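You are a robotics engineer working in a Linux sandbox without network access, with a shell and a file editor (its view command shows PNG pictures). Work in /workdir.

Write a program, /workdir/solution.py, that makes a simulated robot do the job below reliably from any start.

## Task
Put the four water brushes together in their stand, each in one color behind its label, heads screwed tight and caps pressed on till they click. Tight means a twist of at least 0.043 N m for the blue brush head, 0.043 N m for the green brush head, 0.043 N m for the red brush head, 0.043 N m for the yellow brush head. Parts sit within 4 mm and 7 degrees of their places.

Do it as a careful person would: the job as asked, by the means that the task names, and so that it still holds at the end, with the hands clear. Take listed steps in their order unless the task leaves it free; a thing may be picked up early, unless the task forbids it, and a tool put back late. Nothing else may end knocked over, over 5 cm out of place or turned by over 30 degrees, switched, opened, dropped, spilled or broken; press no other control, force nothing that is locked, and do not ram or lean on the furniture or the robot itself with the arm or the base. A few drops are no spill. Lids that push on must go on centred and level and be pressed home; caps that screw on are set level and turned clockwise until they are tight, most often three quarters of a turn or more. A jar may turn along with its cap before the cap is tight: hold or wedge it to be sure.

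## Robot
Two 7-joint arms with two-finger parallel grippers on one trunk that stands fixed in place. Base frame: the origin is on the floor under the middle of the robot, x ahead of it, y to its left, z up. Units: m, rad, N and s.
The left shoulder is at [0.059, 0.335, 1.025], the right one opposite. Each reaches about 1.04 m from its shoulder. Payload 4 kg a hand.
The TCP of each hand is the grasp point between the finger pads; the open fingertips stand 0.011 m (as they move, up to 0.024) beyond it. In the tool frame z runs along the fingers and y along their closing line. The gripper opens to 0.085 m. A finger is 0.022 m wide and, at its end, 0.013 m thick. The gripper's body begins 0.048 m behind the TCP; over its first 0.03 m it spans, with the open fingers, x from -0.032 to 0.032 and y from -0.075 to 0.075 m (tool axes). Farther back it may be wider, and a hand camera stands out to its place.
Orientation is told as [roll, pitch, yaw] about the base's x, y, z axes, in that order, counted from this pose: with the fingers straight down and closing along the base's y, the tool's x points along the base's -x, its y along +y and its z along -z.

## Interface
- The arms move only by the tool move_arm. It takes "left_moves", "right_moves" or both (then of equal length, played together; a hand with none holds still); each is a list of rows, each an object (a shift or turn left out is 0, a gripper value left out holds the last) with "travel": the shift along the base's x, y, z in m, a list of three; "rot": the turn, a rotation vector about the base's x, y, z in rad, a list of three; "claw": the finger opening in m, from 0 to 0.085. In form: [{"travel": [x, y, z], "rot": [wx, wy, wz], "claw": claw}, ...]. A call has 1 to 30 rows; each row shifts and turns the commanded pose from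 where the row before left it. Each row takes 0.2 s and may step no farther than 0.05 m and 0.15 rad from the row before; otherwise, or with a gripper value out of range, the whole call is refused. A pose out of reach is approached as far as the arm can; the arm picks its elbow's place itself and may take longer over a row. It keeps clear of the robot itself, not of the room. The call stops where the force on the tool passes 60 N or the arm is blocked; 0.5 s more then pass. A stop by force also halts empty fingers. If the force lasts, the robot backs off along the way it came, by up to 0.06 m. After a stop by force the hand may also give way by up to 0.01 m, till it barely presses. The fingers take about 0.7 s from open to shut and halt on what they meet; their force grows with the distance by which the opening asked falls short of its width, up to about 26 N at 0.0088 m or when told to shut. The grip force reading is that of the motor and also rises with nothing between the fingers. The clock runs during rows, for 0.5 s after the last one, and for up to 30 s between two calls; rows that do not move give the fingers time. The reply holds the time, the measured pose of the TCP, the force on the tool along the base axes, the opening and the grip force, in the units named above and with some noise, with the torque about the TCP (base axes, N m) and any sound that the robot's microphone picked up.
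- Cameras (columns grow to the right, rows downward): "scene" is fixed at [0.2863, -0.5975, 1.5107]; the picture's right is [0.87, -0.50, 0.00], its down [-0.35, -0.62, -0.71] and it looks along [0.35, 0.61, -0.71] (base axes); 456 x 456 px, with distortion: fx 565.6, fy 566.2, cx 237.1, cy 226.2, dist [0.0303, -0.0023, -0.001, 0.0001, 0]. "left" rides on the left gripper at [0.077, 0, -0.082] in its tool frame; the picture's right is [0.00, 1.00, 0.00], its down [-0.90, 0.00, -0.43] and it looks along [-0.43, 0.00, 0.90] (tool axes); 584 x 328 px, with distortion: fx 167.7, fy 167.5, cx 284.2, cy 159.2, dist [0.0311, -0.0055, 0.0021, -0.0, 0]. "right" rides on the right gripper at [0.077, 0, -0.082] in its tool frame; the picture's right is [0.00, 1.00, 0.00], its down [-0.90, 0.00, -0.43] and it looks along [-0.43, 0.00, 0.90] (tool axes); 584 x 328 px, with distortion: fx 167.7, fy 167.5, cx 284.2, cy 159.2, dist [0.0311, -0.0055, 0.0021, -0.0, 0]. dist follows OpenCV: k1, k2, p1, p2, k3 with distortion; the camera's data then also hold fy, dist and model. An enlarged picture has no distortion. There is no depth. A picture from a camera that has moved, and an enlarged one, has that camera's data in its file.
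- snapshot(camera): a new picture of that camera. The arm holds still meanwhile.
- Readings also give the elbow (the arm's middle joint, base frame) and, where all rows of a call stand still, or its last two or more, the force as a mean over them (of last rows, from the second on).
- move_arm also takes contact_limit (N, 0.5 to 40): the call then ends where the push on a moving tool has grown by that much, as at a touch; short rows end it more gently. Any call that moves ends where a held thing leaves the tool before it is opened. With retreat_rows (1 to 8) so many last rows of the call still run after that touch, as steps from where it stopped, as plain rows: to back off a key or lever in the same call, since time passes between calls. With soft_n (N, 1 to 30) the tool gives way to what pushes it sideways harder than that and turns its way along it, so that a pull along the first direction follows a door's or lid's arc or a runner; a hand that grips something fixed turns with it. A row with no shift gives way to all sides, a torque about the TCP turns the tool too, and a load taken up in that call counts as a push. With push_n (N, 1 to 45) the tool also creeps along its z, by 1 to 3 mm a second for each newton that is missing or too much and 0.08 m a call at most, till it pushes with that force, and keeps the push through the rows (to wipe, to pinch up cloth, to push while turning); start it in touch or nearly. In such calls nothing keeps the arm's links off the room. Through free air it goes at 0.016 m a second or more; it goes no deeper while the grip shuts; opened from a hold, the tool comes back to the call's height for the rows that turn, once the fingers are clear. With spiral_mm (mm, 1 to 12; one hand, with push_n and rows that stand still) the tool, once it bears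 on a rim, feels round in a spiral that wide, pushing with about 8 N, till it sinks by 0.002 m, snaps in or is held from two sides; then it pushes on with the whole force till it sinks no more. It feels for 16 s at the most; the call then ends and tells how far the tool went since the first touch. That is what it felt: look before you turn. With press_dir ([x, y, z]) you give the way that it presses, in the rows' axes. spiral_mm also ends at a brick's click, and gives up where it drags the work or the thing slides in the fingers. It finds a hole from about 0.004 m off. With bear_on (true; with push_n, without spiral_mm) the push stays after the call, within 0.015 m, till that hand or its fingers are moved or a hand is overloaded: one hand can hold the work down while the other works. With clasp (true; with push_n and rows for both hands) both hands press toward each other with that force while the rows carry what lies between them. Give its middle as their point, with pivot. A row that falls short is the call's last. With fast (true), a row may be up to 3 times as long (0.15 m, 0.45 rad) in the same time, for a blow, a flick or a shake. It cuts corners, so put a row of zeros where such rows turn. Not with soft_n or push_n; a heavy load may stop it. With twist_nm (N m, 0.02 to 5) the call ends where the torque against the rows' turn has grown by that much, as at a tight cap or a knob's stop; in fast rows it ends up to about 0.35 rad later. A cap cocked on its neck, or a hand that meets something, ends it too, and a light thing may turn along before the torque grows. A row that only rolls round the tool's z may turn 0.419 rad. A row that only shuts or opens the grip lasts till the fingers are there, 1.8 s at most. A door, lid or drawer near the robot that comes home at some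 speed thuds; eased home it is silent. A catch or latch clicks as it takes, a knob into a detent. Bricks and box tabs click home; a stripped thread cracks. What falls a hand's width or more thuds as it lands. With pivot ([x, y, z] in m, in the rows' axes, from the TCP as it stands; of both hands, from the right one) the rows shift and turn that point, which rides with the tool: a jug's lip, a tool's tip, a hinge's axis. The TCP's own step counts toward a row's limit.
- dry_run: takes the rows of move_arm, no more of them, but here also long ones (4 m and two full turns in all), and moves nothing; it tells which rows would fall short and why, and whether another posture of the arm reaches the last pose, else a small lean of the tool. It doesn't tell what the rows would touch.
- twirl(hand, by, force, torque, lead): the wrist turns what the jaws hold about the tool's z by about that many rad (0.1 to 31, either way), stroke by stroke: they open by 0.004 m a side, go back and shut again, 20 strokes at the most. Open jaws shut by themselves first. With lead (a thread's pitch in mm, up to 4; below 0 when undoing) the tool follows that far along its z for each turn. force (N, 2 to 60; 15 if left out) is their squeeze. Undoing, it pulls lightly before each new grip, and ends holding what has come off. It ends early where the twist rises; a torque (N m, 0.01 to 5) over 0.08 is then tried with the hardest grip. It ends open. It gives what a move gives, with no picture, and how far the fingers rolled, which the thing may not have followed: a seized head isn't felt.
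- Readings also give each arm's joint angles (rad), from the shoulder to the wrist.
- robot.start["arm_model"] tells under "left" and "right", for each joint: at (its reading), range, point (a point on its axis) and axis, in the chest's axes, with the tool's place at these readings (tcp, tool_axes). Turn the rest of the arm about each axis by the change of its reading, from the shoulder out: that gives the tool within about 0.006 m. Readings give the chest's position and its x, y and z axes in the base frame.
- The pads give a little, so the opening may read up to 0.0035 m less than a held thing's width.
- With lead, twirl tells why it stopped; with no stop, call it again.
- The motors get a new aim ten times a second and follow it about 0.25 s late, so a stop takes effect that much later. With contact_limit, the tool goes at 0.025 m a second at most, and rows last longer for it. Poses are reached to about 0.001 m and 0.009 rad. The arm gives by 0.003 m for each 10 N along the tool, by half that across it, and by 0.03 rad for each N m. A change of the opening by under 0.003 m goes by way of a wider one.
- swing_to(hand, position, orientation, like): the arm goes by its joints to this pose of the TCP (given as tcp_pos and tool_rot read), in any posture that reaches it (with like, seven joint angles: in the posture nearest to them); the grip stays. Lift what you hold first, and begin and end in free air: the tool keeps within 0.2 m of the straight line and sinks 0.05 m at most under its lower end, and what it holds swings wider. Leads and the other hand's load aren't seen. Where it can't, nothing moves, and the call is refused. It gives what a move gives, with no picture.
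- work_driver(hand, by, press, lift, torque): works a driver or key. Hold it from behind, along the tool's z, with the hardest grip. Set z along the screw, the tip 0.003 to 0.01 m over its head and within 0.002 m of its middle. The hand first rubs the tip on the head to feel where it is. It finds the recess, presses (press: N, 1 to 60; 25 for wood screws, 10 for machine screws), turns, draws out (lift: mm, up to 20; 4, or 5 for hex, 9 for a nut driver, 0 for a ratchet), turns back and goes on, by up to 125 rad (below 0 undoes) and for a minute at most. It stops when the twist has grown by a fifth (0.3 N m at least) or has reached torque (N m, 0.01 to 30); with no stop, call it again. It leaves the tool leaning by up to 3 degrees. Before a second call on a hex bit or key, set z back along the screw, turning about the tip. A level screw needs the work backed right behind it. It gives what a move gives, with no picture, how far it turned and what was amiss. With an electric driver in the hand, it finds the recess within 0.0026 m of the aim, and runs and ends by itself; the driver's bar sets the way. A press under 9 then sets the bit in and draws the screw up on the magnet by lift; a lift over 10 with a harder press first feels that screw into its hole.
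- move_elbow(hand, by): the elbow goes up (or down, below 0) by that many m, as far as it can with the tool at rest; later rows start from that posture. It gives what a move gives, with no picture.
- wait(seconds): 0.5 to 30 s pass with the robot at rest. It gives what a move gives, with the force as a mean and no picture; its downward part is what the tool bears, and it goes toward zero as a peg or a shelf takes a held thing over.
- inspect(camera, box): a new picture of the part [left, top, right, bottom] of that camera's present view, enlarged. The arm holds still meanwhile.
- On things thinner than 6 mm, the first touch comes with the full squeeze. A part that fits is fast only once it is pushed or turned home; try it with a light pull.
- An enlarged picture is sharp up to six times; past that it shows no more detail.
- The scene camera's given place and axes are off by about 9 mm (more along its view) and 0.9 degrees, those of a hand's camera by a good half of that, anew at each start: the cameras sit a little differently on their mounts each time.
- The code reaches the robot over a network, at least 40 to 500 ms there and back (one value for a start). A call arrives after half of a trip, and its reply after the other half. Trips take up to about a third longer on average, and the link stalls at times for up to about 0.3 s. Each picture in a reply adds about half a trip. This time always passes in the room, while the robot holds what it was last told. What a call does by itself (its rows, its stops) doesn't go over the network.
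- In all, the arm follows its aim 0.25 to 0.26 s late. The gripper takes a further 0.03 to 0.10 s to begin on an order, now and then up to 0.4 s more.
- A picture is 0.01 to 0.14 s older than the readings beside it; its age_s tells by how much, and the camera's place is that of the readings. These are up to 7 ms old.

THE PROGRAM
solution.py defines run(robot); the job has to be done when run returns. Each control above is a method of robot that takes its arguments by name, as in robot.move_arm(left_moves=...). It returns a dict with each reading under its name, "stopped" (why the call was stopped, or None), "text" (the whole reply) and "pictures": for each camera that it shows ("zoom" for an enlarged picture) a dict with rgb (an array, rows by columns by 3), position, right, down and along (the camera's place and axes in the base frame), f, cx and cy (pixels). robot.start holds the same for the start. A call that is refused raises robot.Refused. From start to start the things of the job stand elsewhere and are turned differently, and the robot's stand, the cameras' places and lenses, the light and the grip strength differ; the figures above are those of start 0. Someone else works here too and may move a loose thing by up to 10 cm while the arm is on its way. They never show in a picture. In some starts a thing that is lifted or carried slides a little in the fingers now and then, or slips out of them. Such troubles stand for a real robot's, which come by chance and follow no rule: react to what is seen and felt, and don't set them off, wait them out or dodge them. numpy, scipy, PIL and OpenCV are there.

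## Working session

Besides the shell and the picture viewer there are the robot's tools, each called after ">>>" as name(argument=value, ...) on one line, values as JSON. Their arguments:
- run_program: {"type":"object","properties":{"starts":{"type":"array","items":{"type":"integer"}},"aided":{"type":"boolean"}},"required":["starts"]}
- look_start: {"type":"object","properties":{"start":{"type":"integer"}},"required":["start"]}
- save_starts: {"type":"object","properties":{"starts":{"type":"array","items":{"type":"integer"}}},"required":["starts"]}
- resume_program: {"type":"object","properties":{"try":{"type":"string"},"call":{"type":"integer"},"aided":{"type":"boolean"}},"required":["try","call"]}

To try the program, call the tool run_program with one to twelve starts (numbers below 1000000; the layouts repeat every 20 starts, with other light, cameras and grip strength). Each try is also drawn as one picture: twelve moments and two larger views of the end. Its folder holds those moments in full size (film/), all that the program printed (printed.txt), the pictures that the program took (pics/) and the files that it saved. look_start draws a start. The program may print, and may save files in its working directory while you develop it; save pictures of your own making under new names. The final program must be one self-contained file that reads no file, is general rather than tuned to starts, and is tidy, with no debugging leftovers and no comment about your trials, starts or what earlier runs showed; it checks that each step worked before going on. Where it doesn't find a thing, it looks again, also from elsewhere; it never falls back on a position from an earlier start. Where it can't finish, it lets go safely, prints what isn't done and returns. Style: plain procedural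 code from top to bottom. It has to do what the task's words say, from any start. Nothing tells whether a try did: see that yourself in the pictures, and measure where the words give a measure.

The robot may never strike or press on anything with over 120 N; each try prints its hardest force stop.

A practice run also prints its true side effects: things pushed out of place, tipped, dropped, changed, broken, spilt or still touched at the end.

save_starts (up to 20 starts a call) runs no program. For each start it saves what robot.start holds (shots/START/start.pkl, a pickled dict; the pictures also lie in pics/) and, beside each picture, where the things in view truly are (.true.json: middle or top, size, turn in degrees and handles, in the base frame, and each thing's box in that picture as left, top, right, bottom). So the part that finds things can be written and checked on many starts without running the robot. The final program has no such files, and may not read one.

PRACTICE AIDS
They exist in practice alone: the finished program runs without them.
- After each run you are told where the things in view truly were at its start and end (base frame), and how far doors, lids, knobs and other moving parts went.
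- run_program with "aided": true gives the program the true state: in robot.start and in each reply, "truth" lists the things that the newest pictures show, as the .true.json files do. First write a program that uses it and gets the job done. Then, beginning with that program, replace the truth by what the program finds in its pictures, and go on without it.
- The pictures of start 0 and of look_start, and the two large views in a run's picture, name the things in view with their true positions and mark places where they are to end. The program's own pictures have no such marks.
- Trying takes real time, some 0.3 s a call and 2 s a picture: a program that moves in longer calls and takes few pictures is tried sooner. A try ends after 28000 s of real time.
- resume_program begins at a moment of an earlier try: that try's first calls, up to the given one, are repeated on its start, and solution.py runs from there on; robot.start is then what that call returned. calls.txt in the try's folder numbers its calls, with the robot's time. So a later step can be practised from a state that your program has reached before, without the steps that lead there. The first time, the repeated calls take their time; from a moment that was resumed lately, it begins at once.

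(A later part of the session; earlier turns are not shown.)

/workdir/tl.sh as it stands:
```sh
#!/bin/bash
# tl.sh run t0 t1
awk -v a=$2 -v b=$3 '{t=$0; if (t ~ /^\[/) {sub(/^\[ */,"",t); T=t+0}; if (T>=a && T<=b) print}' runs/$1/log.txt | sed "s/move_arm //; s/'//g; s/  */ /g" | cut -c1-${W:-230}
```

View /workdir/runs/019_start12/film.png

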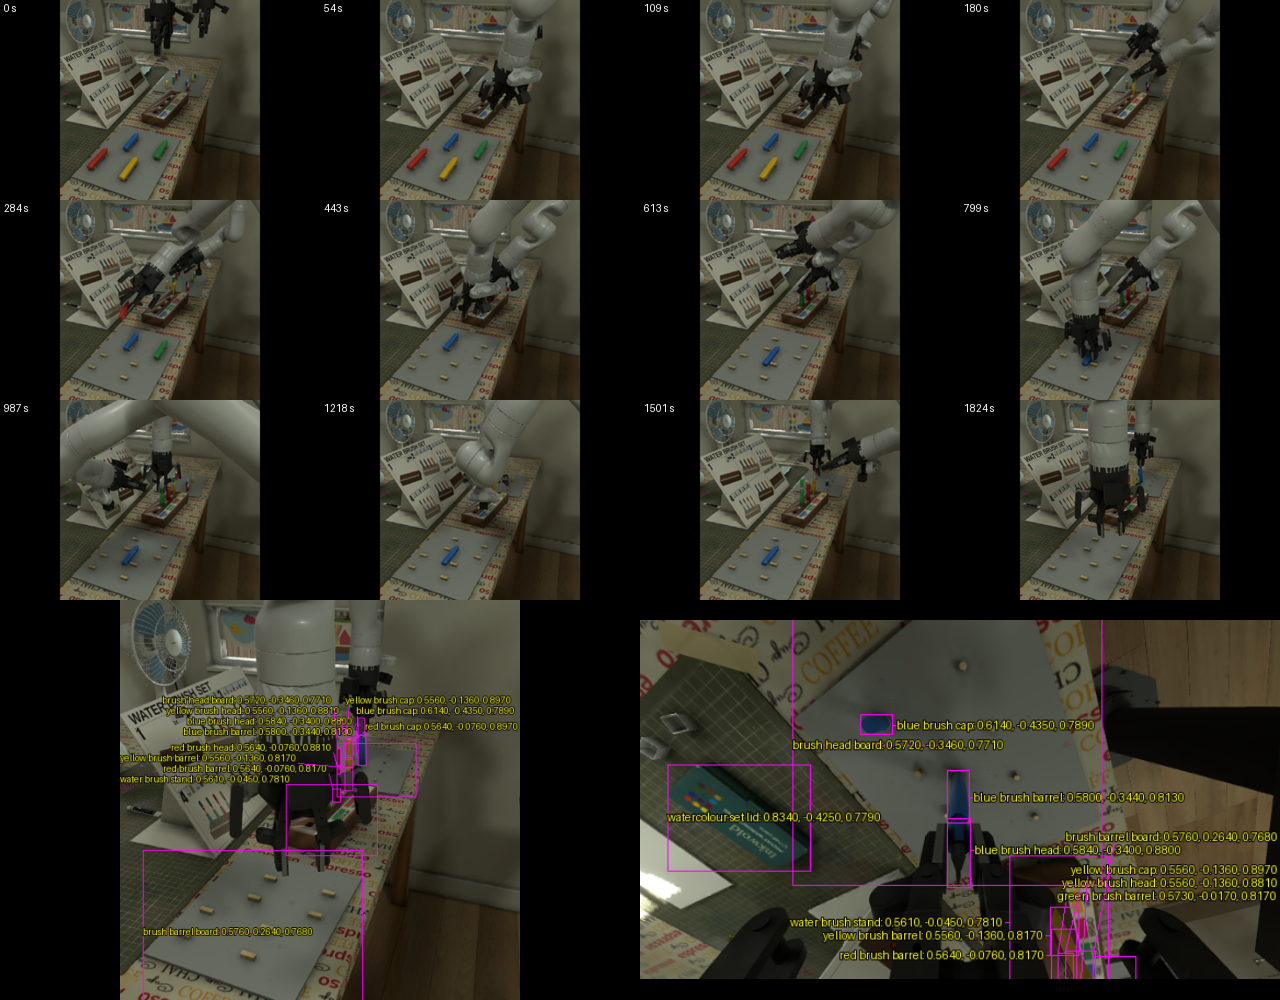

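```bash
cd /workdir; W=260 ./tl.sh 019_start12 440 570 | grep -v "inspect\|wait \|locate\|swing_to" | sed 's/ j \[[^]]*\]//'
```

```text
[ 443.7] VIEW v043_examine_left skew [0.4, -0.9, -0.2]
[ 443.7] # spot_parts (0.3s) r 0.080
 barrel blue mid [600.9, 213.7, 782.5] axis [-0.06, -1.0, 0.0] floor 8.0 score 0.97 true ([0.6, 0.214, 0.782], [0.776, 0.789], 90, -3.0)
[ 445.2] VIEW v044_examine_left skew [0.5, -0.9, -0.2]
[ 445.2] # spot_parts (0.3s) r 0.020
 barrel blue mid [601.2, 213.7, 782.5] axis [-0.07, -1.0, 0.0] floor 8.0 score 0.92 true ([0.6, 0.214, 0.782], [0.776, 0.789], 90, -3.0)
[ 445.2] # choose_grip (0.0s) (left, tried, 0, ([600.7, 207.0, 783.1], yaw, -94, tilt, -43, at, 51.7, open, 33.0, makeshift, False, peg, 0.0, room, 24.6))
[ 446.4] 246 [hover_over, set_opening] left 1 {} p [0.5556 0.1436 0.87 ] yaw -45 tilt 20 F [-1.0, 0.1, 0.7] M [0.03, -0.03, -0.04] w 0.0332 
[ 447.4] 247 [hover_over, travel] left 2 {} p [0.5547 0.1441 0.9209] yaw -45 tilt 20 F [0.2, 0.1, -0.6] M [0.02, -0.04, 0.02] w 0.0332 
[ 455.0] 249 [hover_over, travel] left 4 {contact_limit: 6} p [0.6009 0.1954 0.8485] yaw -94 tilt -43 F [-0.4, -0.5, 0.3] M [0.0, 0.03, 0.05] w 0.0332 
[ 456.1] VIEW v045_approach_left skew [0.9, -1.2, -0.3]
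[ 456.1] # still_there (0.0s) (True, share 0.91)
[ 456.1] # fit_either_way (0.2s) (shift, [-0.6, -0.5, 0.0], barrel blue mid [600.3, 213.3, 782.5] axis [-0.07, -1.0, 0.0] floor 8.0 score 0.62 true ([0.6, 0.214, 0.782], [0.776, 0.789], 90, -3.0))
[ 457.5] 252 [fetch, close_on] left 6 {contact_limit: 4} p [0.6011 0.1952 0.8381] yaw -94 tilt -43 F [0.0, 0.2, 0.5] M [0.01, 0.03, 0.01] w 0.0332 [left hand out of reach, approached as far as the arm can: row 2 (row 2: 
[ 458.3] 253 [close_on, settle] left 1 {} p [0.6011 0.1951 0.8383] yaw -94 tilt -43 F [0.5, 0.1, -0.6] M [-0.01, 0.02, 0.01] w 0.0332 [left hand out of reach, approached as far as the arm can: row 1 (row 1: the arm would
[ 459.0] 254 [close_on, settle] left 1 {} p [0.6011 0.1952 0.8382] yaw -94 tilt -43 F [-1.6, 0.0, 0.3] M [-0.02, -0.01, 0.01] w 0.0332 [left hand out of reach, approached as far as the arm can: row 1 (row 1: the arm woul
[ 459.8] 255 [close_on, settle] left 1 {} p [0.6011 0.1952 0.8382] yaw -94 tilt -43 F [0.0, 0.5, -0.1] M [0.0, 0.0, 0.0] w 0.0332 [left hand out of reach, approached as far as the arm can: row 1 (row 1: the arm would mee
[ 460.6] 256 [close_on, settle] left 1 {} p [0.6011 0.1951 0.8382] yaw -94 tilt -43 F [-0.1, 0.2, -0.2] M [0.0, 0.05, -0.02] w 0.0332 [left hand out of reach, approached as far as the arm can: row 1 (row 1: the arm would
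[ 461.3] 257 [close_on, settle] left 1 {} p [0.6011 0.1952 0.8382] yaw -94 tilt -43 F [-0.2, 0.7, -0.1] M [0.01, 0.0, -0.03] w 0.0332 [left hand out of reach, approached as far as the arm can: row 1 (row 1: the arm would
[ 462.3] 258 [close_on, set_opening] left 1 {} p [0.6011 0.1952 0.8382] yaw -94 tilt -43 F [-0.6, -0.7, -0.2] M [0.01, -0.05, -0.02] w 0.0001 
[ 463.5] 259 [let_go, set_opening] left 1 {} p [0.6011 0.1952 0.8382] yaw -94 tilt -43 F [0.6, -0.2, 0.2] M [0.01, 0.01, 0.0] w 0.0327 
[ 464.6] 260 [close_on, let_go] left 3 {} p [0.6012 0.1955 0.8928] yaw -94 tilt -43 F [-0.2, -0.2, 0.3] M [0.05, 0.0, 0.01] w 0.0327 
[ 464.6] >> blue barrel: the fingers did not get hold of it
[ 464.6] === MOUNT barrel blue 1
[ 468.2] 261 [look, travel] left 2 {} p [0.601 0.1975 0.9347] yaw -94 tilt -43 F [0.2, 0.2, -0.5] M [-0.02, -0.01, 0.02] w 0.0327 
[ 476.7] 264 [look, travel] left 2 {contact_limit: 6} p [0.4485 0.0882 0.9234] yaw -90 tilt 50 F [-0.6, 0.0, 0.3] M [0.05, 0.0, 0.02] w 0.0327 
[ 477.8] VIEW v046_check_stack_left skew [0.6, -0.4, -0.7]
[ 477.8] # fit_stand (0.1s) (True, [0.9], [562.1, -47.0, 802.1], -98.41, [0.56, -0.045, 0.781], -98.0)
[ 487.0] 269 [look, travel] left 2 {contact_limit: 6} p [0.5515 0.2238 0.8698] yaw 75 tilt 20 F [1.1, 0.0, 1.1] M [0.0, -0.01, 0.0] w 0.0327 
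[ 488.1] VIEW v047_examine_left skew [0.6, -1.6, -0.5]
[ 488.1] # spot_parts (0.3s) r 0.080
 barrel blue mid [600.1, 213.2, 782.5] axis [-0.07, -1.0, 0.0] floor 8.0 score 0.91 true ([0.6, 0.214, 0.782], [0.776, 0.789], 90, -3.0)
[ 489.6] VIEW v048_examine_left skew [0.6, -1.6, -0.4]
[ 489.6] # spot_parts (0.3s) r 0.020
 barrel blue mid [600.0, 213.3, 782.5] axis [-0.06, -1.0, 0.0] floor 8.0 score 0.90 true ([0.6, 0.214, 0.782], [0.776, 0.789], 90, -3.0)
[ 489.6] # choose_grip (0.0s) (left, tried, 1, ([601.0, 229.6, 782.5], yaw, 86, tilt, 2, at, 28.7, open, 33.0, makeshift, True, peg, 0.0, room, 48.2))
[ 490.8] 274 [hover_over, set_opening] left 1 {} p [0.5515 0.2238 0.8702] yaw 75 tilt 20 F [0.2, 0.1, 0.0] M [0.02, 0.02, 0.01] w 0.0327 
[ 493.5] 276 [hover_over, travel] left 1 {contact_limit: 6} p [0.601 0.2289 0.8519] yaw 86 tilt 2 F [-0.3, -1.0, -0.4] M [0.0, -0.02, 0.01] w 0.0327 
[ 494.5] VIEW v049_approach_left skew [0.8, -1.3, -0.7]
[ 494.5] # still_there (0.0s) (True, share 0.96)
[ 494.5] # fit_either_way (0.2s) (shift, [0.1, 0.1, 0.0], barrel blue mid [600.1, 213.4, 782.5] axis [-0.06, -1.0, 0.0] floor 8.0 score 0.90 true ([0.6, 0.214, 0.782], [0.776, 0.789], 90, -3.0))
[ 497.6] 279 [fetch, close_on] left 6 {contact_limit: 4} p [0.601 0.229 0.7989] yaw 86 tilt 2 F [0.7, -0.3, 0.3] M [-0.03, 0.02, 0.04] w 0.0327 
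[ 498.7] 280 [close_on, set_opening] left 1 {} p [0.6013 0.2281 0.7995] yaw 86 tilt 2 F [0.5, -0.3, 0.6] M [-0.06, 0.02, -0.01] w 0.0181 
[ 500.1] 281 [mount, fetch] left 4 {} p [0.6019 0.2282 0.8281] yaw 86 tilt 2 F [-0.1, 0.2, 0.1] M [0.01, -0.02, -0.04] w 0.0181 
[ 500.1] # choose_grip (0.0s) (left, tried, 0, ([573.6, 261.3, 783.1], yaw, -94, tilt, -43, at, 51.7, open, 33.0, makeshift, False, peg, None, room, 56.6))
[ 500.9] 282 [put_down, travel] left 1 {} p [0.6013 0.228 0.8605] yaw 86 tilt 2 F [0.1, 0.6, -1.3] M [0.0, -0.05, 0.0] w 0.0181 
[ 504.1] 284 [put_down, travel] left 2 {contact_limit: 6} p [0.5746 0.2839 0.8206] yaw 86 tilt 2 F [-0.2, -0.5, 0.1] M [-0.01, 0.01, 0.01] w 0.0181 
[ 506.4] 285 [aim, put_down] left 7 {contact_limit: 3} p [0.5758 0.2847 0.7924] yaw 86 tilt 2 F [-0.9, -0.6, 0.8] M [-0.01, 0.01, 0.01] w 0.0181 STOP stopped in row 7 (left hand): the force on the tool changed by as much 
[ 507.4] 286 [let_go, set_opening] left 1 {} p [0.5758 0.2847 0.7924] yaw 86 tilt 2 F [-0.5, -0.1, 0.1] M [0.01, -0.02, 0.0] w 0.0326 
[ 508.6] 287 [put_down, let_go] left 3 {} p [0.575 0.2842 0.8472] yaw 86 tilt 2 F [-0.2, 1.3, 0.0] M [0.0, -0.01, 0.02] w 0.0326 
[ 508.6] # put_down (0.1s) barrel blue mid [574.0, 268.0, 774.5] axis [-0.06, -1.0, 0.0] floor 8.0 score 1.00 true ([0.575, 0.27, 0.774], [0.768, 0.781], 90, -4.0)
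[ 508.6] >> blue barrel: it was laid down for a better grip
[ 508.6] === MOUNT barrel blue 2
[ 510.7] 288 [look, travel] left 5 {} p [0.5776 0.2855 1.0083] yaw 86 tilt 2 F [-0.1, -0.3, -0.9] M [0.02, 0.03, -0.01] w 0.0326 
[ 524.7] 291 [look, travel] left 6 {contact_limit: 6} p [0.5639 0.0995 0.9263] yaw -60 tilt 60 F [-0.9, -0.3, -0.5] M [0.01, 0.01, 0.01] w 0.0326 
[ 525.7] VIEW v050_check_stack_left skew [0.3, -0.8, -1.2]
[ 525.7] # fit_stand (0.1s) (True, [0.9], [561.1, -45.0, 802.1], -98.27, [0.56, -0.045, 0.781], -98.0)
[ 530.0] VIEW v051_examine_left skew [-0.0, -0.7, -0.4]
[ 530.0] # spot_parts (0.3s) r 0.080
 barrel blue mid [575.2, 270.0, 774.5] axis [-0.07, -1.0, 0.0] floor 8.0 score 0.87 true ([0.575, 0.27, 0.774], [0.768, 0.781], 90, -4.0)
[ 531.4] VIEW v052_examine_left skew [0.1, -0.7, -0.4]
[ 531.4] # spot_parts (0.3s) r 0.020
 barrel blue mid [575.2, 270.0, 774.5] axis [-0.07, -1.0, 0.0] floor 8.0 score 0.89 true ([0.575, 0.27, 0.774], [0.768, 0.781], 90, -4.0)
[ 531.4] # choose_grip (0.0s) (left, tried, 0, ([574.7, 263.3, 783.1], yaw, -94, tilt, -43, at, 51.7, open, 33.0, makeshift, False, peg, 0.0, room, 56.6))
[ 532.6] 299 [hover_over, set_opening] left 1 {} p [0.5787 0.2798 0.8994] yaw -45 tilt 40 F [1.0, 0.2, 0.0] M [-0.03, 0.0, 0.01] w 0.0326 
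[ 533.6] 300 [hover_over, travel] left 1 {} p [0.5774 0.2802 0.9349] yaw -45 tilt 40 F [-0.1, -0.3, 0.6] M [0.0, 0.04, 0.02] w 0.0326 
[ 544.3] 303 [hover_over, travel] left 5 {contact_limit: 6} p [0.5752 0.2535 0.8506] yaw -94 tilt -43 F [0.3, -0.2, -0.7] M [0.04, 0.0, 0.01] w 0.0326 
[ 545.4] VIEW v053_approach_left skew [0.6, -1.6, -0.3]
[ 545.4] # still_there (0.0s) (True, share 0.96)
[ 545.4] # fit_either_way (0.2s) (shift, [-0.4, -0.3, 0.0], barrel blue mid [574.9, 269.6, 774.5] axis [-0.07, -1.0, 0.0] floor 8.0 score 0.81 true ([0.575, 0.27, 0.774], [0.768, 0.781], 90, -4.0))
[ 546.7] 306 [fetch, close_on] left 6 {contact_limit: 4} p [0.5753 0.2539 0.8439] yaw -94 tilt -43 F [0.4, 0.0, -0.3] M [-0.01, -0.01, 0.0] w 0.0326 [left hand out of reach, approached as far as the arm can: row 2 (row 2
[ 547.5] 307 [close_on, settle] left 2 {} p [0.5753 0.2539 0.844 ] yaw -94 tilt -43 F [1.1, 0.5, 0.3] M [0.03, 0.01, 0.01] w 0.0326 [left hand out of reach, approached as far as the arm can: row 1 (row 1: the arm would m
[ 548.2] 308 [close_on, settle] left 2 {} p [0.5753 0.2539 0.8441] yaw -94 tilt -43 F [0.0, -0.2, 0.2] M [-0.04, -0.02, 0.0] w 0.0326 [left hand out of reach, approached as far as the arm can: row 1 (row 1: the arm would
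[ 549.0] 309 [close_on, settle] left 2 {} p [0.5753 0.2539 0.844 ] yaw -94 tilt -43 F [0.4, 0.1, 0.4] M [0.01, 0.02, -0.02] w 0.0326 [left hand out of reach, approached as far as the arm can: row 1 (row 1: the arm would 
[ 549.8] 310 [close_on, settle] left 2 {} p [0.5753 0.2539 0.844 ] yaw -94 tilt -43 F [-0.4, 0.5, -0.9] M [0.0, 0.0, 0.02] w 0.0326 [left hand out of reach, approached as far as the arm can: row 1 (row 1: the arm would m
[ 550.5] 311 [close_on, settle] left 2 {} p [0.5753 0.2539 0.844 ] yaw -94 tilt -43 F [0.0, -0.6, -0.3] M [-0.01, 0.0, -0.02] w 0.0326 [left hand out of reach, approached as far as the arm can: row 1 (row 1: the arm woul
[ 551.5] 312 [close_on, set_opening] left 1 {} p [0.5753 0.2539 0.8441] yaw -94 tilt -43 F [0.4, 0.0, -0.8] M [0.05, -0.02, 0.01] w 0.0 
[ 552.7] 313 [let_go, set_opening] left 1 {} p [0.5753 0.2539 0.844 ] yaw -94 tilt -43 F [-0.9, 0.4, -0.7] M [0.0, -0.01, 0.0] w 0.0331 
[ 553.8] 314 [close_on, let_go] left 3 {} p [0.5745 0.2537 0.8988] yaw -94 tilt -43 F [0.3, -0.3, -0.2] M [-0.01, 0.01, 0.0] w 0.0331 
[ 553.8] >> blue barrel: the fingers did not get hold of it
[ 553.8] === MOUNT barrel blue 3
[ 556.1] 315 [look, travel] left 3 {} p [0.5763 0.2557 0.9958] yaw -94 tilt -43 F [0.6, 0.5, 0.4] M [0.0, 0.0, 0.0] w 0.0331 
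```

```bash
cd /workdir; W=260 ./tl.sh 019_start12 1735 1830 | grep -v "inspect\|wait \|swing_to" | sed 's/ j \[[^]]*\]//'
```

```text
[1743.8] 1012 [aim, travel] right 3 {contact_limit: 6} p [0.5806 0.043 0.906 ] yaw -38 tilt -0 F [-0.1, -0.5, 0.2] M [-0.02, 0.02, -0.02] w 0.0157 
[1744.9] VIEW v142_aim_left skew [0.5, -1.0, -0.5]
[1744.9] # fit_stand (0.3s) (True, [0.59, 0.89], [560.9, -47.0, 802.1], -98.26, [0.561, -0.045, 0.781], -98.0)
[1746.3] VIEW v143_measure_grip_right skew [0.8, 0.4, 0.3]
[1746.3] # measure_grip head blue shift [-0.6, -0.1, 0.9] turn -0.5 score 0.83 0.73 bottom [581.1, 42.7, 874.6] true ([0.581, 0.043, 0.898], [0.874, 0.922], 0, 50.0)
[1746.3] # locate (0.3s) (barrel, blue, 2, rel, [-1.7, 0.3, -6.1], lean, [0.3, 0.7], score 0.66)
[1748.3] 1017 [mount, aim] right 2 {contact_limit: 4} p [0.5817 0.0431 0.8927] yaw -38 tilt -1 F [0.3, 0.6, 1.2] M [-0.01, 0.02, -0.01] w 0.0157 STOP stopped in row 2 (right hand): the force on the tool changed by as much
[1749.0] 1018 [aim, settle] right 1 {} p [0.5816 0.0437 0.8926] yaw -38 tilt -1 F [0.2, -2.0, 3.5] M [-0.13, -0.02, 0.0] w 0.0157 
[1749.8] 1019 [aim, settle] right 1 {} p [0.5816 0.0436 0.8926] yaw -38 tilt -1 F [0.0, -1.5, 4.0] M [-0.14, 0.01, -0.01] w 0.0157 
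[1750.6] 1020 [aim, settle] right 1 {} p [0.5811 0.0435 0.8926] yaw -38 tilt -1 F [1.0, -0.3, 5.3] M [-0.1, -0.01, -0.02] w 0.0157 
[1751.4] 1021 [aim, settle] right 1 {} p [0.5814 0.0436 0.8925] yaw -38 tilt -1 F [0.0, -1.8, 5.7] M [-0.13, -0.01, 0.0] w 0.0157 
[1752.2] 1022 [aim, settle] right 1 {} p [0.5816 0.0437 0.8925] yaw -38 tilt -1 F [-1.2, -0.7, 8.7] M [-0.12, 0.05, 0.02] w 0.0157 
[1752.2] # aim (1.7s) (mouth, [581.5, 43.4, 855.9], bottom-mouth, [0.2, 0.0, 4.8], yaws, 322, 202)
[1754.7] 1023 [enter, press] right 10 {push_n: 4} p [0.5816 0.0438 0.8926] yaw -38 tilt -1 F [-0.6, -0.5, 2.1] M [-0.11, 0.01, 0.0] w 0.0157 
[1754.7] # press (0.0s) [1.0, 2.4, 6.8]
[1771.7] 1024 [enter, press] right 2 {push_n: 8, spiral_mm: 3} p [0.5791 0.043 0.8932] yaw -39 tilt -0 F [1.1, -1.3, 7.8] M [-0.13, -0.09, 0.05] w 0.0157 [the right tool went since the first touch: [-0.0024, -0.0007, 0.00
[1771.7] # press (0.0s) [-1.1, 1.8, 7.4]
[1772.5] 1025 [mount, enter] right 1 {} p [0.5784 0.0432 0.8951] yaw -38 tilt -0 F [0.9, 0.1, -0.8] M [0.04, -0.08, -0.03] w 0.0157 
[1772.5] >> blue head: it did not go into its place
[1772.5] === MOUNT head blue 1
[1778.3] 1026 [withdraw, travel] right 2 {} p [0.5771 0.044 0.9637] yaw -38 tilt -1 F [-0.6, 0.4, -0.4] M [-0.02, -0.05, 0.0] w 0.0157 
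[1783.0] 1029 [look, travel] left 1 {} p [0.5748 0.2019 0.9686] yaw -105 tilt 60 F [-0.8, 0.5, -0.7] M [-0.01, 0.0, -0.01] w 0.0329 
[1793.6] VIEW v144_check_stack_left skew [0.2, -1.3, -0.5]
[1793.6] # fit_stand (0.2s) (True, [0.94], [560.6, -45.4, 802.1], -98.49, [0.561, -0.045, 0.781], -98.0)
[1793.6] # locate (0.1s) (barrel, blue, 1, rel, [0.0, 0.0, 0.0], lean, [0.0, 0.0], score 0.00)
[1796.5] VIEW v145_check_stack_left skew [-0.1, -1.2, -0.3]
[1796.5] # fit_stand (0.1s) (True, [0.94], [560.9, -45.3, 802.1], -98.46, [0.561, -0.045, 0.781], -98.0)
[1796.5] # locate (0.1s) (barrel, blue, 1, rel, [0.0, 0.0, 0.0], lean, [0.0, 0.0], score 0.00)
[1796.5] >> blue head: the part under it is missing
[1796.5] # choose_grip (0.7s) (right, tried, 0, ([579.3, -341.5, 783.9], yaw, -50, tilt, 0, at, 15.9, open, 31.0, makeshift, False, peg, None, room, 68.4))
[1815.1] 1042 [put_down, travel] right 3 {contact_limit: 6} p [ 0.5829 -0.3393 0.8886] yaw 60 tilt -0 F [-0.4, -0.2, 3.2] M [0.04, 0.11, 0.0] w 0.016 STOP stopped in row 1 (right hand): the force on the tool changed by a
[1815.1] >> Stopping: stopped in row 1 (right hand): the force on the tool changed by as much as was asked; the commanded pose now lies on the rows line, as far along as the tool got
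[1820.8] # choose_grip (0.8s) (right, tried, 0, ([579.3, -341.5, 783.9], yaw, 50, tilt, 0, at, 15.9, open, 31.0, makeshift, False, peg, None, room, 43.1))
[1823.5] 1046 [put_down, travel] right 3 {contact_limit: 6} p [ 0.5832 -0.3404 0.8887] yaw 60 tilt 0 F [-2.3, 0.5, 3.3] M [-0.06, 0.12, 0.05] w 0.016 STOP stopped in row 1 (right hand): the force on the tool changed by a
[1823.5] >> The right hand stays where it is: stopped in row 1 (right hand): the force on the tool changed by as much as was asked; the commanded pose now lies on the rows line, as far along as the tool got
[1823.5] >> Not done: blue barrel, blue head, blue cap
[1823.5] cpu 115.783133047
```

```bash
cd /workdir; grep -h "out of reach" runs/019_*/log.txt | sed 's/.*\[.\(left\|right\) hand out/\1 hand out/' | cut -c1-260 | sed 's/row [0-9]*/row N/g' | sort | uniq -c | sort -rn | head; grep -c "out of reach" runs/019_*/log.txt; grep "^\[ 457.5\|^\[ 546.7\|^\[ 455.0" runs/019_start12/log.txt | cut -c1-700;  W=260 ./tl.sh 019_start12 1640 1736 | grep -v "inspect\|wait \|swing_to" | sed 's/ j \[[^]]*\]//'
```

```text
      9 left hand out of reach, approached as far as the arm can: row N (row N: the arm would meet the other arm; short by 0.02 m and 0.0 rad)']
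      8 left hand out of reach, approached as far as the arm can: row N (row N: the arm would meet the other arm; short by 0.019 m and 0.0 rad)']
      5 left hand out of reach, approached as far as the arm can: row N (row N: the arm would meet the other arm; short by 0.021 m and 0.0 rad)']
      5 left hand out of reach, approached as far as the arm can: row N (row N: the arm would meet the other arm; short by 0.017 m and 0.0 rad)']
      2 left hand out of reach, approached as far as the arm can: row N (row N: the arm would meet the other arm; short by 0.034 m and 0.0 rad)']
      2 left hand out of reach, approached as far as the arm can: row N (row N: the arm would meet the other arm; short by 0.032 m and 0.0 rad)']
      2 left hand out of reach, approached as far as the arm can: row N (row N: the arm would meet the other arm; short by 0.01 m and 0.0 rad)']
      2 left hand out of reach, approached as far as the arm can: row N (row N: the arm would meet the other arm; short by 0.007 m and 0.0 rad)']
      1 left hand out of reach, approached as far as the arm can: row N (row N: the arm would meet the other arm; short by 0.033 m and 0.0 rad)']
      1 left hand out of reach, approached as far as the arm can: row N (row N: the arm would meet the other arm; short by 0.022 m and 0.0 rad)']
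runs/019_start0/log.txt:0
runs/019_start1/log.txt:0
runs/019_start12/log.txt:30
runs/019_start13/log.txt:0
runs/019_start14/log.txt:0
runs/019_start16/log.txt:0
runs/019_start17/log.txt:0
runs/019_start18/log.txt:0
runs/019_start19/log.txt:0
runs/019_start4/log.txt:0
runs/019_start5/log.txt:12
runs/019_start7/log.txt:0
[ 455.0] 249 move_arm ['hover_over', 'travel'] left 4 {'contact_limit': 6} p [0.6009 0.1954 0.8485] yaw -94 tilt -43 F [-0.4, -0.5, 0.3] M [0.0, 0.03, 0.05] w 0.0332 j [0.5, 1.0, -0.1, 1.1, 0.7, 1.5, -2.4]  
[ 457.5] 252 move_arm ['fetch', 'close_on'] left 6 {'contact_limit': 4} p [0.6011 0.1952 0.8381] yaw -94 tilt -43 F [0.0, 0.2, 0.5] M [0.01, 0.03, 0.01] w 0.0332 j [0.5, 1.1, -0.2, 1.1, 0.8, 1.5, -2.4]  ['left hand out of reach, approached as far as the arm can: row 2 (row 2: the arm would meet the other arm; short by 0.008 m and 0.0 rad)']
[ 546.7] 306 move_arm ['fetch', 'close_on'] left 6 {'contact_limit': 4} p [0.5753 0.2539 0.8439] yaw -94 tilt -43 F [0.4, 0.0, -0.3] M [-0.01, -0.01, 0.0] w 0.0326 j [0.5, 0.9, -0.0, 1.3, 0.7, 1.3, -2.4]  ['left hand out of reach, approached as far as the arm can: row 2 (row 2: the arm would meet the other arm; short by 0.01 m and 0.0 rad)']
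[1644.2] 963 [withdraw, travel] left 3 {} p [0.5727 0.2504 0.9078] yaw -94 tilt -43 F [-0.1, 0.4, -0.1] M [-0.02, 0.01, 0.03] w 0.0181 
[1653.8] 966 [look, travel] right 4 {contact_limit: 6} p [ 0.6397 -0.0605 0.9065] yaw 90 tilt 60 F [0.2, 0.0, -0.2] M [-0.01, -0.01, -0.01] w 0.0285 
[1669.5] 969 [aim, travel] left 2 {contact_limit: 6} p [0.5623 0.0454 0.8781] yaw -8 tilt 47 F [-0.8, 0.5, -0.3] M [-0.03, 0.01, 0.02] w 0.0181 
[1670.5] VIEW v135_aim_right skew [0.8, -0.3, -0.2]
[1670.5] # fit_stand (0.3s) (True, [0.93, 0.55], [560.4, -45.6, 802.1], -98.43, [0.561, -0.045, 0.781], -98.0)
[1672.1] VIEW v136_measure_grip_left skew [0.2, -1.3, -0.3]
[1672.1] # measure_grip barrel blue shift [-0.9, 0.1, 0.3] turn -0.2 score 0.91 0.74 bottom [582.5, 42.2, 816.8] true ([0.582, 0.042, 0.861], [0.816, 0.906], 0, 81.0)
[1673.3] 974 [mount, aim] left 2 {contact_limit: 4} p [0.5599 0.0441 0.8661] yaw -9 tilt 47 F [1.1, -0.4, -0.7] M [-0.01, 0.0, 0.0] w 0.0181 
[1674.1] 975 [aim, settle] left 1 {} p [0.5599 0.0452 0.8664] yaw -9 tilt 47 F [0.0, -0.4, 0.5] M [0.01, 0.02, 0.0] w 0.0181 
[1674.9] 976 [aim, settle] left 1 {} p [0.5599 0.0452 0.8665] yaw -9 tilt 47 F [-0.3, -0.2, 0.2] M [0.04, 0.0, 0.04] w 0.0181 
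[1675.7] 977 [aim, settle] left 1 {} p [0.561 0.0455 0.8651] yaw -9 tilt 47 F [0.7, 0.4, -0.4] M [-0.01, 0.02, 0.01] w 0.0181 
[1675.7] # aim (4.1s) (mouth, [580.6, 42.4, 802.1], bottom-mouth, [0.6, 0.1, 1.5], yaws, 352, 352)
[1677.6] 978 [mount, enter] left 7 {contact_limit: 4} p [0.5604 0.0465 0.8397] yaw -9 tilt 47 F [1.7, -0.2, 0.1] M [-0.02, -0.12, 0.03] w 0.0181 
[1677.6] # enter (0.0s) [0.3, 1.1, -23.8]
[1679.6] 979 [press_home, press] left 7 {push_n: 5} p [0.5602 0.0464 0.834 ] yaw -8 tilt 47 F [0.5, 0.3, 5.2] M [0.06, -0.12, -0.01] w 0.0181 
[1679.6] # press (0.0s) [0.2, 1.0, 0.7]
[1681.5] 980 [let_go, set_opening] left 1 {} p [0.5601 0.0464 0.8338] yaw -8 tilt 47 F [-1.0, 0.0, 0.2] M [-0.01, -0.02, -0.01] w 0.0329 
[1682.6] 981 [mount, let_go] left 3 {} p [0.5562 0.0463 0.8859] yaw -9 tilt 47 F [-0.7, 0.6, -0.8] M [-0.02, 0.02, -0.03] w 0.0329 
[1683.7] VIEW v137_check_home_right skew [0.7, -0.3, 0.1]
[1683.7] # fit_stand (0.2s) (True, [0.61], [560.7, -45.0, 802.1], -97.87, [0.561, -0.045, 0.781], -98.0)
[1683.7] # locate (0.2s) (barrel, blue, 1, rel, [0.0, 1.0, -0.3], lean, [0.1, -0.3], score 0.80)
[1683.7] === OK barrel blue ([0.581, 0.043, 0.817], [0.772, 0.862], 0, 82.0)
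[1683.7] === MOUNT head blue 0
[1687.9] VIEW v138_check_stack_right skew [0.9, -0.2, -0.1]
[1687.9] # fit_stand (0.2s) (True, [0.82], [561.0, -45.6, 802.1], -98.22, [0.561, -0.045, 0.781], -98.0)
[1687.9] # locate (0.2s) (cap, blue, 1, rel, [0.0, 0.0, 0.0], lean, [0.0, 0.0], score 0.00)
[1687.9] # locate (0.2s) (head, blue, 1, rel, [0.9, -0.7, -8.5], lean, [-0.7, -0.3], score 0.16)
[1687.9] # locate (0.2s) (barrel, blue, 1, rel, [-1.2, 0.4, -0.5], lean, [0.9, 1.1], score 0.70)
[1692.3] VIEW v139_examine_right skew [0.5, -0.2, 0.3]
[1692.3] # spot_parts (0.5s) r 0.080
 head blue mid [538.3, -320.4, 795.0] axis [0.0, 0.0, 1.0] floor 8.0 score 0.75 true ([0.538, -0.32, 0.792], [0.768, 0.816], 0, 148.0)
[1694.0] VIEW v140_examine_right skew [0.4, -0.2, 0.3]
[1694.0] # spot_parts (0.5s) r 0.020
 head blue mid [538.1, -320.4, 795.0] axis [0.0, 0.0, 1.0] floor 8.0 score 0.84 true ([0.538, -0.32, 0.792], [0.768, 0.816], 0, 148.0)
[1694.0] # choose_grip (1.3s) (right, tried, 0, ([538.1, -320.4, 783.9], yaw, 60, tilt, 0, at, 15.9, open, 31.0, makeshift, False, peg, 0.2, room, 74.9))
[1697.2] 992 [hover_over, set_opening] right 1 {} p [ 0.5034 -0.2659 0.9037] yaw 45 tilt 40 F [-0.3, 0.5, 0.1] M [-0.01, 0.03, 0.01] w 0.0315 
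[1704.2] 995 [hover_over, travel] right 1 {contact_limit: 6} p [ 0.538 -0.3193 0.8525] yaw 60 tilt -0 F [0.2, 0.8, -0.1] M [0.0, -0.02, -0.01] w 0.0315 
[1705.3] VIEW v141_approach_right skew [0.9, 0.2, 0.4]
[1705.3] # still_there (0.0s) (True, share 0.84)
[1705.3] # fit_either_way (0.2s) (shift, [0.6, 0.1, 0.0], head blue mid [538.6, -320.3, 795.0] axis [0.0, 0.0, 1.0] floor 8.0 score 0.78 true ([0.538, -0.32, 0.792], [0.768, 0.816], 0, 148.0))
[1708.2] 998 [fetch, close_on] right 6 {contact_limit: 4} p [ 0.5383 -0.3209 0.801 ] yaw 60 tilt -0 F [-0.3, 0.2, -0.9] M [-0.01, 0.01, -0.01] w 0.0315 
[1709.0] 999 [close_on, settle] right 1 {} p [ 0.5384 -0.3208 0.8003] yaw 60 tilt -0 F [0.0, 0.0, -0.7] M [0.02, 0.0, -0.01] w 0.0315 
[1709.8] 1000 [close_on, settle] right 1 {} p [ 0.5383 -0.3208 0.7995] yaw 60 tilt -0 F [0.2, 0.0, 0.4] M [0.0, 0.0, 0.0] w 0.0315 
[1710.9] 1001 [close_on, set_opening] right 1 {} p [ 0.5383 -0.3207 0.8005] yaw 60 tilt 0 F [-0.2, 0.6, 2.5] M [0.05, 0.03, -0.03] w 0.0157 
[1712.3] 1002 [mount, fetch] right 4 {} p [ 0.5372 -0.3215 0.8302] yaw 60 tilt 0 F [-0.8, -0.4, 0.7] M [0.0, -0.02, -0.02] w 0.0157 
[1714.1] 1003 [look, travel] left 3 {} p [0.558 0.0463 0.957 ] yaw -9 tilt 47 F [0.5, -0.2, 0.1] M [-0.01, 0.01, 0.02] w 0.0329 
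[1725.6] 1007 [look, travel] left 2 {contact_limit: 6} p [0.5752 0.2018 0.9524] yaw -105 tilt 60 F [0.0, 0.1, 0.9] M [0.03, -0.01, -0.01] w 0.0329 
[1727.3] 1008 [aim, travel] right 4 {} p [ 0.5378 -0.3192 0.964 ] yaw 60 tilt 0 F [0.4, 0.5, -0.5] M [0.03, 0.04, -0.02] w 0.0157 
```

```bash
cd /workdir; W=250 ./tl.sh 019_start13 295 560 | grep -v "inspect\|wait \|swing_to\|travel\]\|# locate\|settle" | sed 's/ j \[[^]]*\]//; s/ M \[[^]]*\]//'
```

```text
[ 306.7] VIEW v032_check_stack_left skew [-1.5, -0.2, 1.6]
[ 306.7] # fit_stand (0.1s) (True, [0.9], [567.1, 1.5, 801.9], -89.79, [0.567, 0.002, 0.781], -89.0)
[ 312.7] VIEW v033_examine_left skew [-0.8, -0.3, 1.6]
[ 312.7] # spot_parts (0.4s) r 0.080
 barrel green mid [455.1, 268.1, 782.3] axis [0.02, -1.0, 0.0] floor 8.0 score 0.91 true ([0.455, 0.268, 0.782], [0.776, 0.789], 90, 1.0)
[ 314.8] VIEW v034_examine_left skew [-0.8, -0.3, 1.7]
[ 314.8] # spot_parts (0.4s) r 0.020
 barrel green mid [455.1, 268.2, 782.3] axis [0.02, -1.0, 0.0] floor 8.0 score 0.94 true ([0.455, 0.268, 0.782], [0.776, 0.789], 90, 1.0)
[ 314.8] # choose_grip (0.0s) (left, tried, 0, ([455.2, 261.4, 782.5], yaw, -269, tilt, 35, at, 51.8, open, 33.0, makeshift, False, peg, 0.0, room, 36.7))
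[ 316.4] 163 [hover_over, set_opening] left 1 {} p [0.4385 0.3021 0.9076] yaw 30 tilt 40 F [-0.4, 0.2, -0.5] w 0.0331 
[ 322.2] VIEW v035_approach_left skew [-1.3, 0.7, 1.7]
[ 322.2] # still_there (0.0s) (True, share 0.95)
[ 322.2] # fit_either_way (0.3s) (shift, [-0.0, 0.2, 0.0], barrel green mid [455.1, 268.4, 782.3] axis [0.02, -1.0, 0.0] floor 8.0 score 0.87 true ([0.455, 0.268, 0.782], [0.776, 0.789], 90, 1.0))
[ 325.6] 168 [fetch, close_on] left 6 {contact_limit: 4} p [0.4553 0.2538 0.795 ] yaw -269 tilt 35 F [-0.2, -0.2, -0.6] w 0.0331 
[ 328.6] 171 [close_on, set_opening] left 1 {} p [0.456 0.253 0.7952] yaw -269 tilt 35 F [0.8, -0.1, 0.1] w 0.0179 
[ 330.1] 172 [mount, fetch] left 4 {} p [0.4552 0.2523 0.8248] yaw -269 tilt 35 F [0.8, 0.4, 0.6] w 0.0179 
[ 330.1] # choose_grip (0.0s) (left, tried, 0, ([503.0, 315.8, 782.5], yaw, 61, tilt, 35, at, 51.8, open, 33.0, makeshift, False, peg, None, room, 19.3))
[ 339.4] 176 [aim, put_down] left 7 {contact_limit: 3} p [0.4993 0.3097 0.7953] yaw 61 tilt 35 F [-0.1, -0.5, 0.8] w 0.0179 STOP stopped in row 7 (left hand): the force on the tool changed by
[ 340.4] 177 [let_go, set_opening] left 1 {} p [0.4984 0.3089 0.7953] yaw 61 tilt 35 F [0.0, 0.1, 0.4] w 0.0325 
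[ 341.7] 178 [put_down, let_go] left 3 {} p [0.4999 0.3087 0.8502] yaw 61 tilt 35 F [-0.3, 0.4, 1.0] w 0.0325 
[ 341.7] # put_down (0.1s) barrel green mid [506.3, 321.8, 774.3] axis [-0.48, -0.88, 0.0] floor 8.0 score 1.00 true ([0.506, 0.322, 0.779], [0.766, 0.791], 96, -29.0)
[ 341.7] >> green barrel: it was laid down for a better grip
[ 341.7] === MOUNT barrel green 1
[ 347.5] VIEW v036_check_stack_left skew [-0.8, -0.2, 1.7]
[ 347.5] # fit_stand (0.1s) (True, [0.9], [567.6, 1.5, 801.9], -89.57, [0.567, 0.002, 0.781], -89.0)
[ 352.3] VIEW v037_examine_left skew [-0.8, -0.1, 2.0]
[ 352.3] # spot_parts (0.6s) r 0.080
 barrel blue mid [563.3, 270.2, 782.3] axis [0.02, -1.0, 0.0] floor 8.0 score 0.94 true ([0.563, 0.271, 0.782], [0.776, 0.789], 90, 1.0)
 barrel green mid [507.4, 322.6, 774.3] axis [-0.52, -0.86, 0.0] floor 8.0 score 0.80 true ([0.506, 0.322, 0.779], [0.766, 0.791], 96, -29.0)
[ 354.2] VIEW v038_examine_left skew [-0.8, -0.1, 2.1]
[ 354.2] # spot_parts (0.3s) r 0.020
 barrel green mid [507.5, 322.8, 774.3] axis [-0.52, -0.86, 0.0] floor 8.0 score 0.82 true ([0.506, 0.322, 0.779], [0.766, 0.791], 96, -29.0)
[ 354.2] # choose_grip (0.0s) (left, tried, 0, ([503.9, 317.0, 782.5], yaw, 59, tilt, 35, at, 51.8, open, 33.0, makeshift, False, peg, 0.0, room, 18.9))
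[ 355.7] 188 [hover_over, set_opening] left 1 {} p [0.5121 0.3137 0.8993] yaw 45 tilt 40 F [0.8, -0.2, 0.2] w 0.0325 
[ 359.5] VIEW v039_approach_left skew [-0.5, 0.4, 1.9]
[ 359.5] # still_there (0.0s) (True, share 0.97)
[ 359.5] # fit_either_way (0.3s) (shift, [-0.6, 0.4, 0.0], barrel green mid [507.2, 323.0, 774.3] axis [-0.51, -0.86, 0.0] floor 8.0 score 0.80 true ([0.506, 0.322, 0.779], [0.766, 0.791], 96, -29.0))
[ 362.9] 193 [fetch, close_on] left 6 {contact_limit: 4} p [0.4995 0.3103 0.7942] yaw 59 tilt 35 F [-1.0, -0.5, 0.2] w 0.0325 
[ 367.6] 198 [close_on, set_opening] left 1 {} p [0.4993 0.31 0.7944] yaw 59 tilt 35 F [-0.4, 0.9, -0.4] w 0.0184 
[ 369.1] 199 [mount, fetch] left 4 {} p [0.5003 0.3089 0.8246] yaw 59 tilt 35 F [0.1, 0.5, 1.0] w 0.0184 
[ 369.1] # choose_grip (0.0s) (left, tried, 0, ([502.8, 316.0, 782.5], yaw, 59, tilt, 35, at, 51.8, open, 33.0, makeshift, False, peg, None, room, 20.1))
[ 377.8] 203 [aim, put_down] left 7 {contact_limit: 3} p [0.4975 0.3078 0.7944] yaw 59 tilt 35 F [-0.4, 0.2, 1.6] w 0.018 STOP stopped in row 7 (left hand): the force on the tool changed by as 
[ 378.9] 204 [let_go, set_opening] left 1 {} p [0.4975 0.3078 0.7944] yaw 59 tilt 35 F [0.1, 0.4, 0.2] w 0.0331 
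[ 380.1] 205 [put_down, let_go] left 3 {} p [0.4978 0.3078 0.8498] yaw 59 tilt 35 F [-0.3, 0.9, 0.2] w 0.0331 
[ 380.1] # put_down (0.1s) barrel green mid [506.3, 321.8, 774.3] axis [-0.52, -0.86, 0.0] floor 8.0 score 1.00 true ([0.506, 0.319, 0.778], [0.766, 0.79], 95, -30.0)
[ 380.1] >> green barrel: it was laid down for a better grip
[ 380.1] === MOUNT barrel green 2
[ 389.1] VIEW v040_check_stack_left skew [-1.1, -0.1, 1.9]
[ 389.1] # fit_stand (0.1s) (True, [0.9], [567.2, 1.2, 801.9], -89.7, [0.567, 0.002, 0.781], -89.0)
[ 406.5] VIEW v041_examine_left skew [-0.2, -1.4, 1.3]
[ 406.5] # spot_parts (0.7s) r 0.080
 barrel blue mid [562.9, 269.4, 782.3] axis [0.02, -1.0, 0.0] floor 8.0 score 0.90 true ([0.563, 0.271, 0.782], [0.776, 0.789], 90, 1.0)
 barrel green mid [508.6, 317.3, 774.3] axis [-0.57, -0.82, 0.0] floor 8.0 score 0.89 true ([0.506, 0.319, 0.778], [0.766, 0.79], 95, -30.0)
[ 408.6] VIEW v042_examine_left skew [-0.3, -1.4, 1.2]
[ 408.6] # spot_parts (0.3s) r 0.020
 barrel green mid [508.6, 317.3, 774.3] axis [-0.57, -0.82, 0.0] floor 8.0 score 0.91 true ([0.506, 0.319, 0.778], [0.766, 0.79], 95, -30.0)
[ 408.6] # choose_grip (0.0s) (left, tried, 0, ([504.7, 311.7, 783.0], yaw, -125, tilt, -43, at, 51.7, open, 33.0, makeshift, False, peg, 0.0, room, 19.4))
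[ 410.1] 220 [hover_over, set_opening] left 1 {} p [0.5038 0.3407 0.8621] yaw -45 tilt 20 F [0.4, 0.3, 0.2] w 0.0331 
[ 421.6] VIEW v043_approach_left skew [-2.6, -2.4, -1.3]
[ 421.6] # still_there (0.0s) (True, share 0.85)
[ 421.6] # fit_either_way (0.2s) (shift, [-4.7, 2.7, 8.0], barrel green mid [504.1, 319.9, 782.3] axis [-0.56, -0.83, 0.0] floor 8.0 score 0.26 true ([0.506, 0.319, 0.778], [0.766, 0.79], 95, -30.0))
[ 421.6] # choose_grip (0.0s) (left, tried, 0, ([500.3, 314.3, 783.0], yaw, -124, tilt, -43, at, 51.7, open, 33.0, makeshift, False, peg, 0.0, room, 23.7))
[ 422.9] 227 [hover_over, set_opening] left 1 {} p [0.4991 0.3025 0.85 ] yaw -125 tilt -43 F [0.3, 0.7, -0.1] w 0.0331 
[ 427.1] VIEW v044_approach_left skew [-2.8, -2.5, -0.9]
[ 427.1] # still_there (0.0s) (True, share 0.86)
[ 427.1] # fit_either_way (0.2s) (shift, [-42.2, -69.6, 0.0], barrel green mid [510.2, 326.1, 782.3] axis [0.51, 0.86, -0.0] floor 8.0 score 0.46 true ([0.506, 0.319, 0.778], [0.766, 0.79], 95, -30.0))
[ 427.1] # choose_grip (0.1s) (left, tried, 0, ([513.7, 332.0, 782.5], yaw, -121, tilt, 35, at, 51.8, open, 33.0, makeshift, False, peg, 0.0, room, 14.2))
[ 428.6] 233 [hover_over, set_opening] left 1 {} p [0.4942 0.3057 0.8489] yaw -124 tilt -43 F [-0.1, -0.8, -0.8] w 0.0331 
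[ 440.5] VIEW v045_approach_left skew [-1.4, -1.2, 1.6]
[ 440.5] # still_there (0.0s) (True, share 0.86)
[ 440.5] # fit_either_way (0.2s) (shift, [42.4, 69.4, -0.0], barrel green mid [504.0, 319.9, 782.3] axis [-0.57, -0.82, 0.0] floor 8.0 score 0.31 true ([0.506, 0.319, 0.778], [0.766, 0.79], 95, -30.0))
[ 440.5] >> green barrel: it is not to be made out
[ 440.5] === MOUNT barrel green 3
[ 451.4] VIEW v046_check_stack_left skew [-1.1, -0.3, 1.8]
[ 451.4] # fit_stand (0.1s) (True, [0.87], [567.6, 1.1, 801.9], -89.77, [0.567, 0.002, 0.781], -89.0)
[ 456.6] VIEW v047_examine_left skew [-0.6, -0.7, 1.8]
[ 456.6] # spot_parts (0.8s) r 0.080
 barrel blue mid [563.5, 270.5, 782.3] axis [0.02, -1.0, 0.0] floor 8.0 score 0.97 true ([0.563, 0.271, 0.782], [0.776, 0.789], 90, 1.0)
 barrel green mid [511.2, 321.6, 774.3] axis [-0.56, -0.83, 0.0] floor 8.0 score 0.76 true ([0.506, 0.319, 0.778], [0.766, 0.79], 95, -30.0)
[ 458.8] VIEW v048_examine_left skew [-0.7, -0.8, 1.9]
[ 458.8] # spot_parts (0.4s) r 0.020
 barrel green mid [509.0, 318.6, 774.3] axis [-0.56, -0.83, 0.0] floor 8.0 score 0.83 true ([0.506, 0.319, 0.778], [0.766, 0.79], 95, -30.0)
[ 458.8] # choose_grip (0.0s) (left, tried, 1, ([505.3, 313.0, 783.0], yaw, -124, tilt, -43, at, 51.7, open, 33.0, makeshift, False, peg, 0.0, room, 19.1))
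[ 460.4] 250 [hover_over, set_opening] left 1 {} p [0.4864 0.2656 0.9066] yaw -30 tilt 40 F [0.6, 0.1, -0.3] w 0.0331 
[ 477.1] VIEW v049_approach_left skew [-2.6, -2.4, -1.3]
[ 477.1] # still_there (0.0s) (True, share 0.86)
[ 477.1] # fit_either_way (0.4s) (shift, [-5.5, 0.9, 8.0], barrel green mid [505.8, 318.0, 782.3] axis [-0.51, -0.86, 0.0] floor 8.0 score 0.53 true ([0.506, 0.319, 0.778], [0.766, 0.79], 95, -30.0))
[ 477.1] # choose_grip (0.1s) (left, tried, 1, ([502.4, 312.2, 783.0], yaw, -121, tilt, -43, at, 51.7, open, 33.0, makeshift, False, peg, 0.0, room, 21.5))
[ 478.8] 258 [hover_over, set_opening] left 1 {} p [0.5 0.3043 0.8498] yaw -124 tilt -43 F [0.1, 0.5, -0.3] w 0.0331 
[ 482.9] VIEW v050_approach_left skew [-2.3, -2.3, -1.1]
[ 482.9] # still_there (0.0s) (True, share 0.96)
[ 482.9] # fit_either_way (0.3s) (shift, [0.4, -0.4, 0.0], barrel green mid [504.1, 319.0, 782.3] axis [-0.55, -0.83, 0.0] floor 8.0 score 0.39 true ([0.506, 0.319, 0.778], [0.766, 0.79], 95, -30.0))
[ 486.3] 264 [fetch, close_on] left 6 {contact_limit: 4} p [0.4975 0.3035 0.7951] yaw -120 tilt -43 F [-0.8, -0.4, 0.0] w 0.0331 
[ 487.5] 265 [close_on, set_opening] left 1 {} p [0.4973 0.3036 0.795 ] yaw -120 tilt -43 F [0.6, -0.2, 0.6] w 0.019 
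[ 489.0] 266 [mount, fetch] left 4 {} p [0.497 0.3043 0.8254] yaw -120 tilt -43 F [0.2, 0.2, -0.7] w 0.019 
[ 507.3] VIEW v051_aim_right skew [-0.6, -1.4, -0.1]
[ 507.3] # fit_stand (0.1s) (False, [0.87, 0.44], [567.6, 1.1, 801.9], -89.77, [0.567, 0.002, 0.781], -89.0)
[ 507.3] >> green barrel: the stand has shifted
[ 507.3] === MOUNT barrel green 4
[ 510.9] VIEW v052_check_stack_right skew [-0.3, -1.5, -0.1]
[ 510.9] # fit_stand (0.1s) (True, [0.94], [566.6, 1.9, 801.9], -89.43, [0.567, 0.002, 0.781], -89.0)
[ 518.3] VIEW v053_aim_right skew [-0.2, -1.2, -0.0]
[ 518.3] # fit_stand (0.2s) (True, [0.93, 0.91], [566.6, 2.0, 801.9], -89.46, [0.567, 0.002, 0.781], -89.0)
[ 519.9] VIEW v054_measure_grip_left skew [-1.0, -0.7, 1.6]
[ 519.9] # measure_grip barrel green shift [-1.2, 0.5, 2.9] turn 0.7 score 0.26 0.71 bottom [576.5, 32.5, 814.4] true ([0.579, 0.032, 0.859], [0.814, 0.905], 5, 78.0)
[ 526.1] VIEW v055_aim_right skew [-0.2, -1.2, -0.0]
[ 526.1] # fit_stand (0.2s) (True, [0.93, 0.91], [566.6, 2.0, 801.9], -89.46, [0.567, 0.002, 0.781], -89.0)
[ 527.6] VIEW v056_measure_grip_left skew [-1.1, -0.3, 1.7]
[ 527.6] # measure_grip barrel green shift [0.0, 0.2, -0.1] turn 0.4 score 0.31 0.74 bottom [573.5, 32.1, 816.4] true ([0.575, 0.031, 0.861], [0.816, 0.906], 4, 78.0)
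[ 529.1] 294 [mount, aim] left 2 {contact_limit: 4} p [0.5572 0.0306 0.8672] yaw 1 tilt 48 F [-0.1, 0.1, -0.7] w 0.0182 
[ 533.5] # aim (0.9s) (mouth, [573.3, 32.1, 801.9], bottom-mouth, [0.4, -0.3, 2.0], yaws, 361, 361)
[ 534.9] 300 [mount, enter] left 7 {contact_limit: 4} p [0.5595 0.031 0.8619] yaw 1 tilt 48 F [2.9, 0.7, 1.0] w 0.0182 STOP stopped in row 4 (left hand): the force on the tool changed by a
[ 537.5] 301 [enter, press] left 10 {push_n: 4} p [0.5594 0.0312 0.8615] yaw 1 tilt 48 F [2.1, 0.5, 4.3] w 0.0182 
[ 537.5] # press (0.0s) [2.0, -0.1, 27.1]
[ 546.1] 302 [enter, press] left 2 {push_n: 8, spiral_mm: 3} p [0.5649 0.0327 0.8557] yaw 3 tilt 48 F [0.3, -0.9, 1.1] w 0.0182 STOP stopped in row 2 (left hand): it sank and bears again, 
[ 546.1] # press (0.0s) [7.1, 1.5, 21.2]
[ 546.1] # enter (0.0s) [7.1, 1.5, -8.9]
[ 548.2] 303 [press_home, press] left 7 {push_n: 5} p [0.5648 0.0326 0.8552] yaw 3 tilt 48 F [-1.2, 0.6, 4.9] w 0.0182 
[ 548.2] # press (0.0s) [7.1, 1.4, 20.7]
[ 549.7] 304 [let_go, set_opening] left 1 {} p [0.5647 0.0328 0.855 ] yaw 3 tilt 48 F [-0.2, 0.1, 0.9] w 0.0329 
[ 550.9] 305 [mount, let_go] left 3 {} p [0.5645 0.0335 0.9092] yaw 2 tilt 48 F [-1.4, 0.1, 0.1] w 0.0329 
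[ 550.9] >> green barrel: it does not go home
[ 550.9] === MOUNT barrel green 5
```

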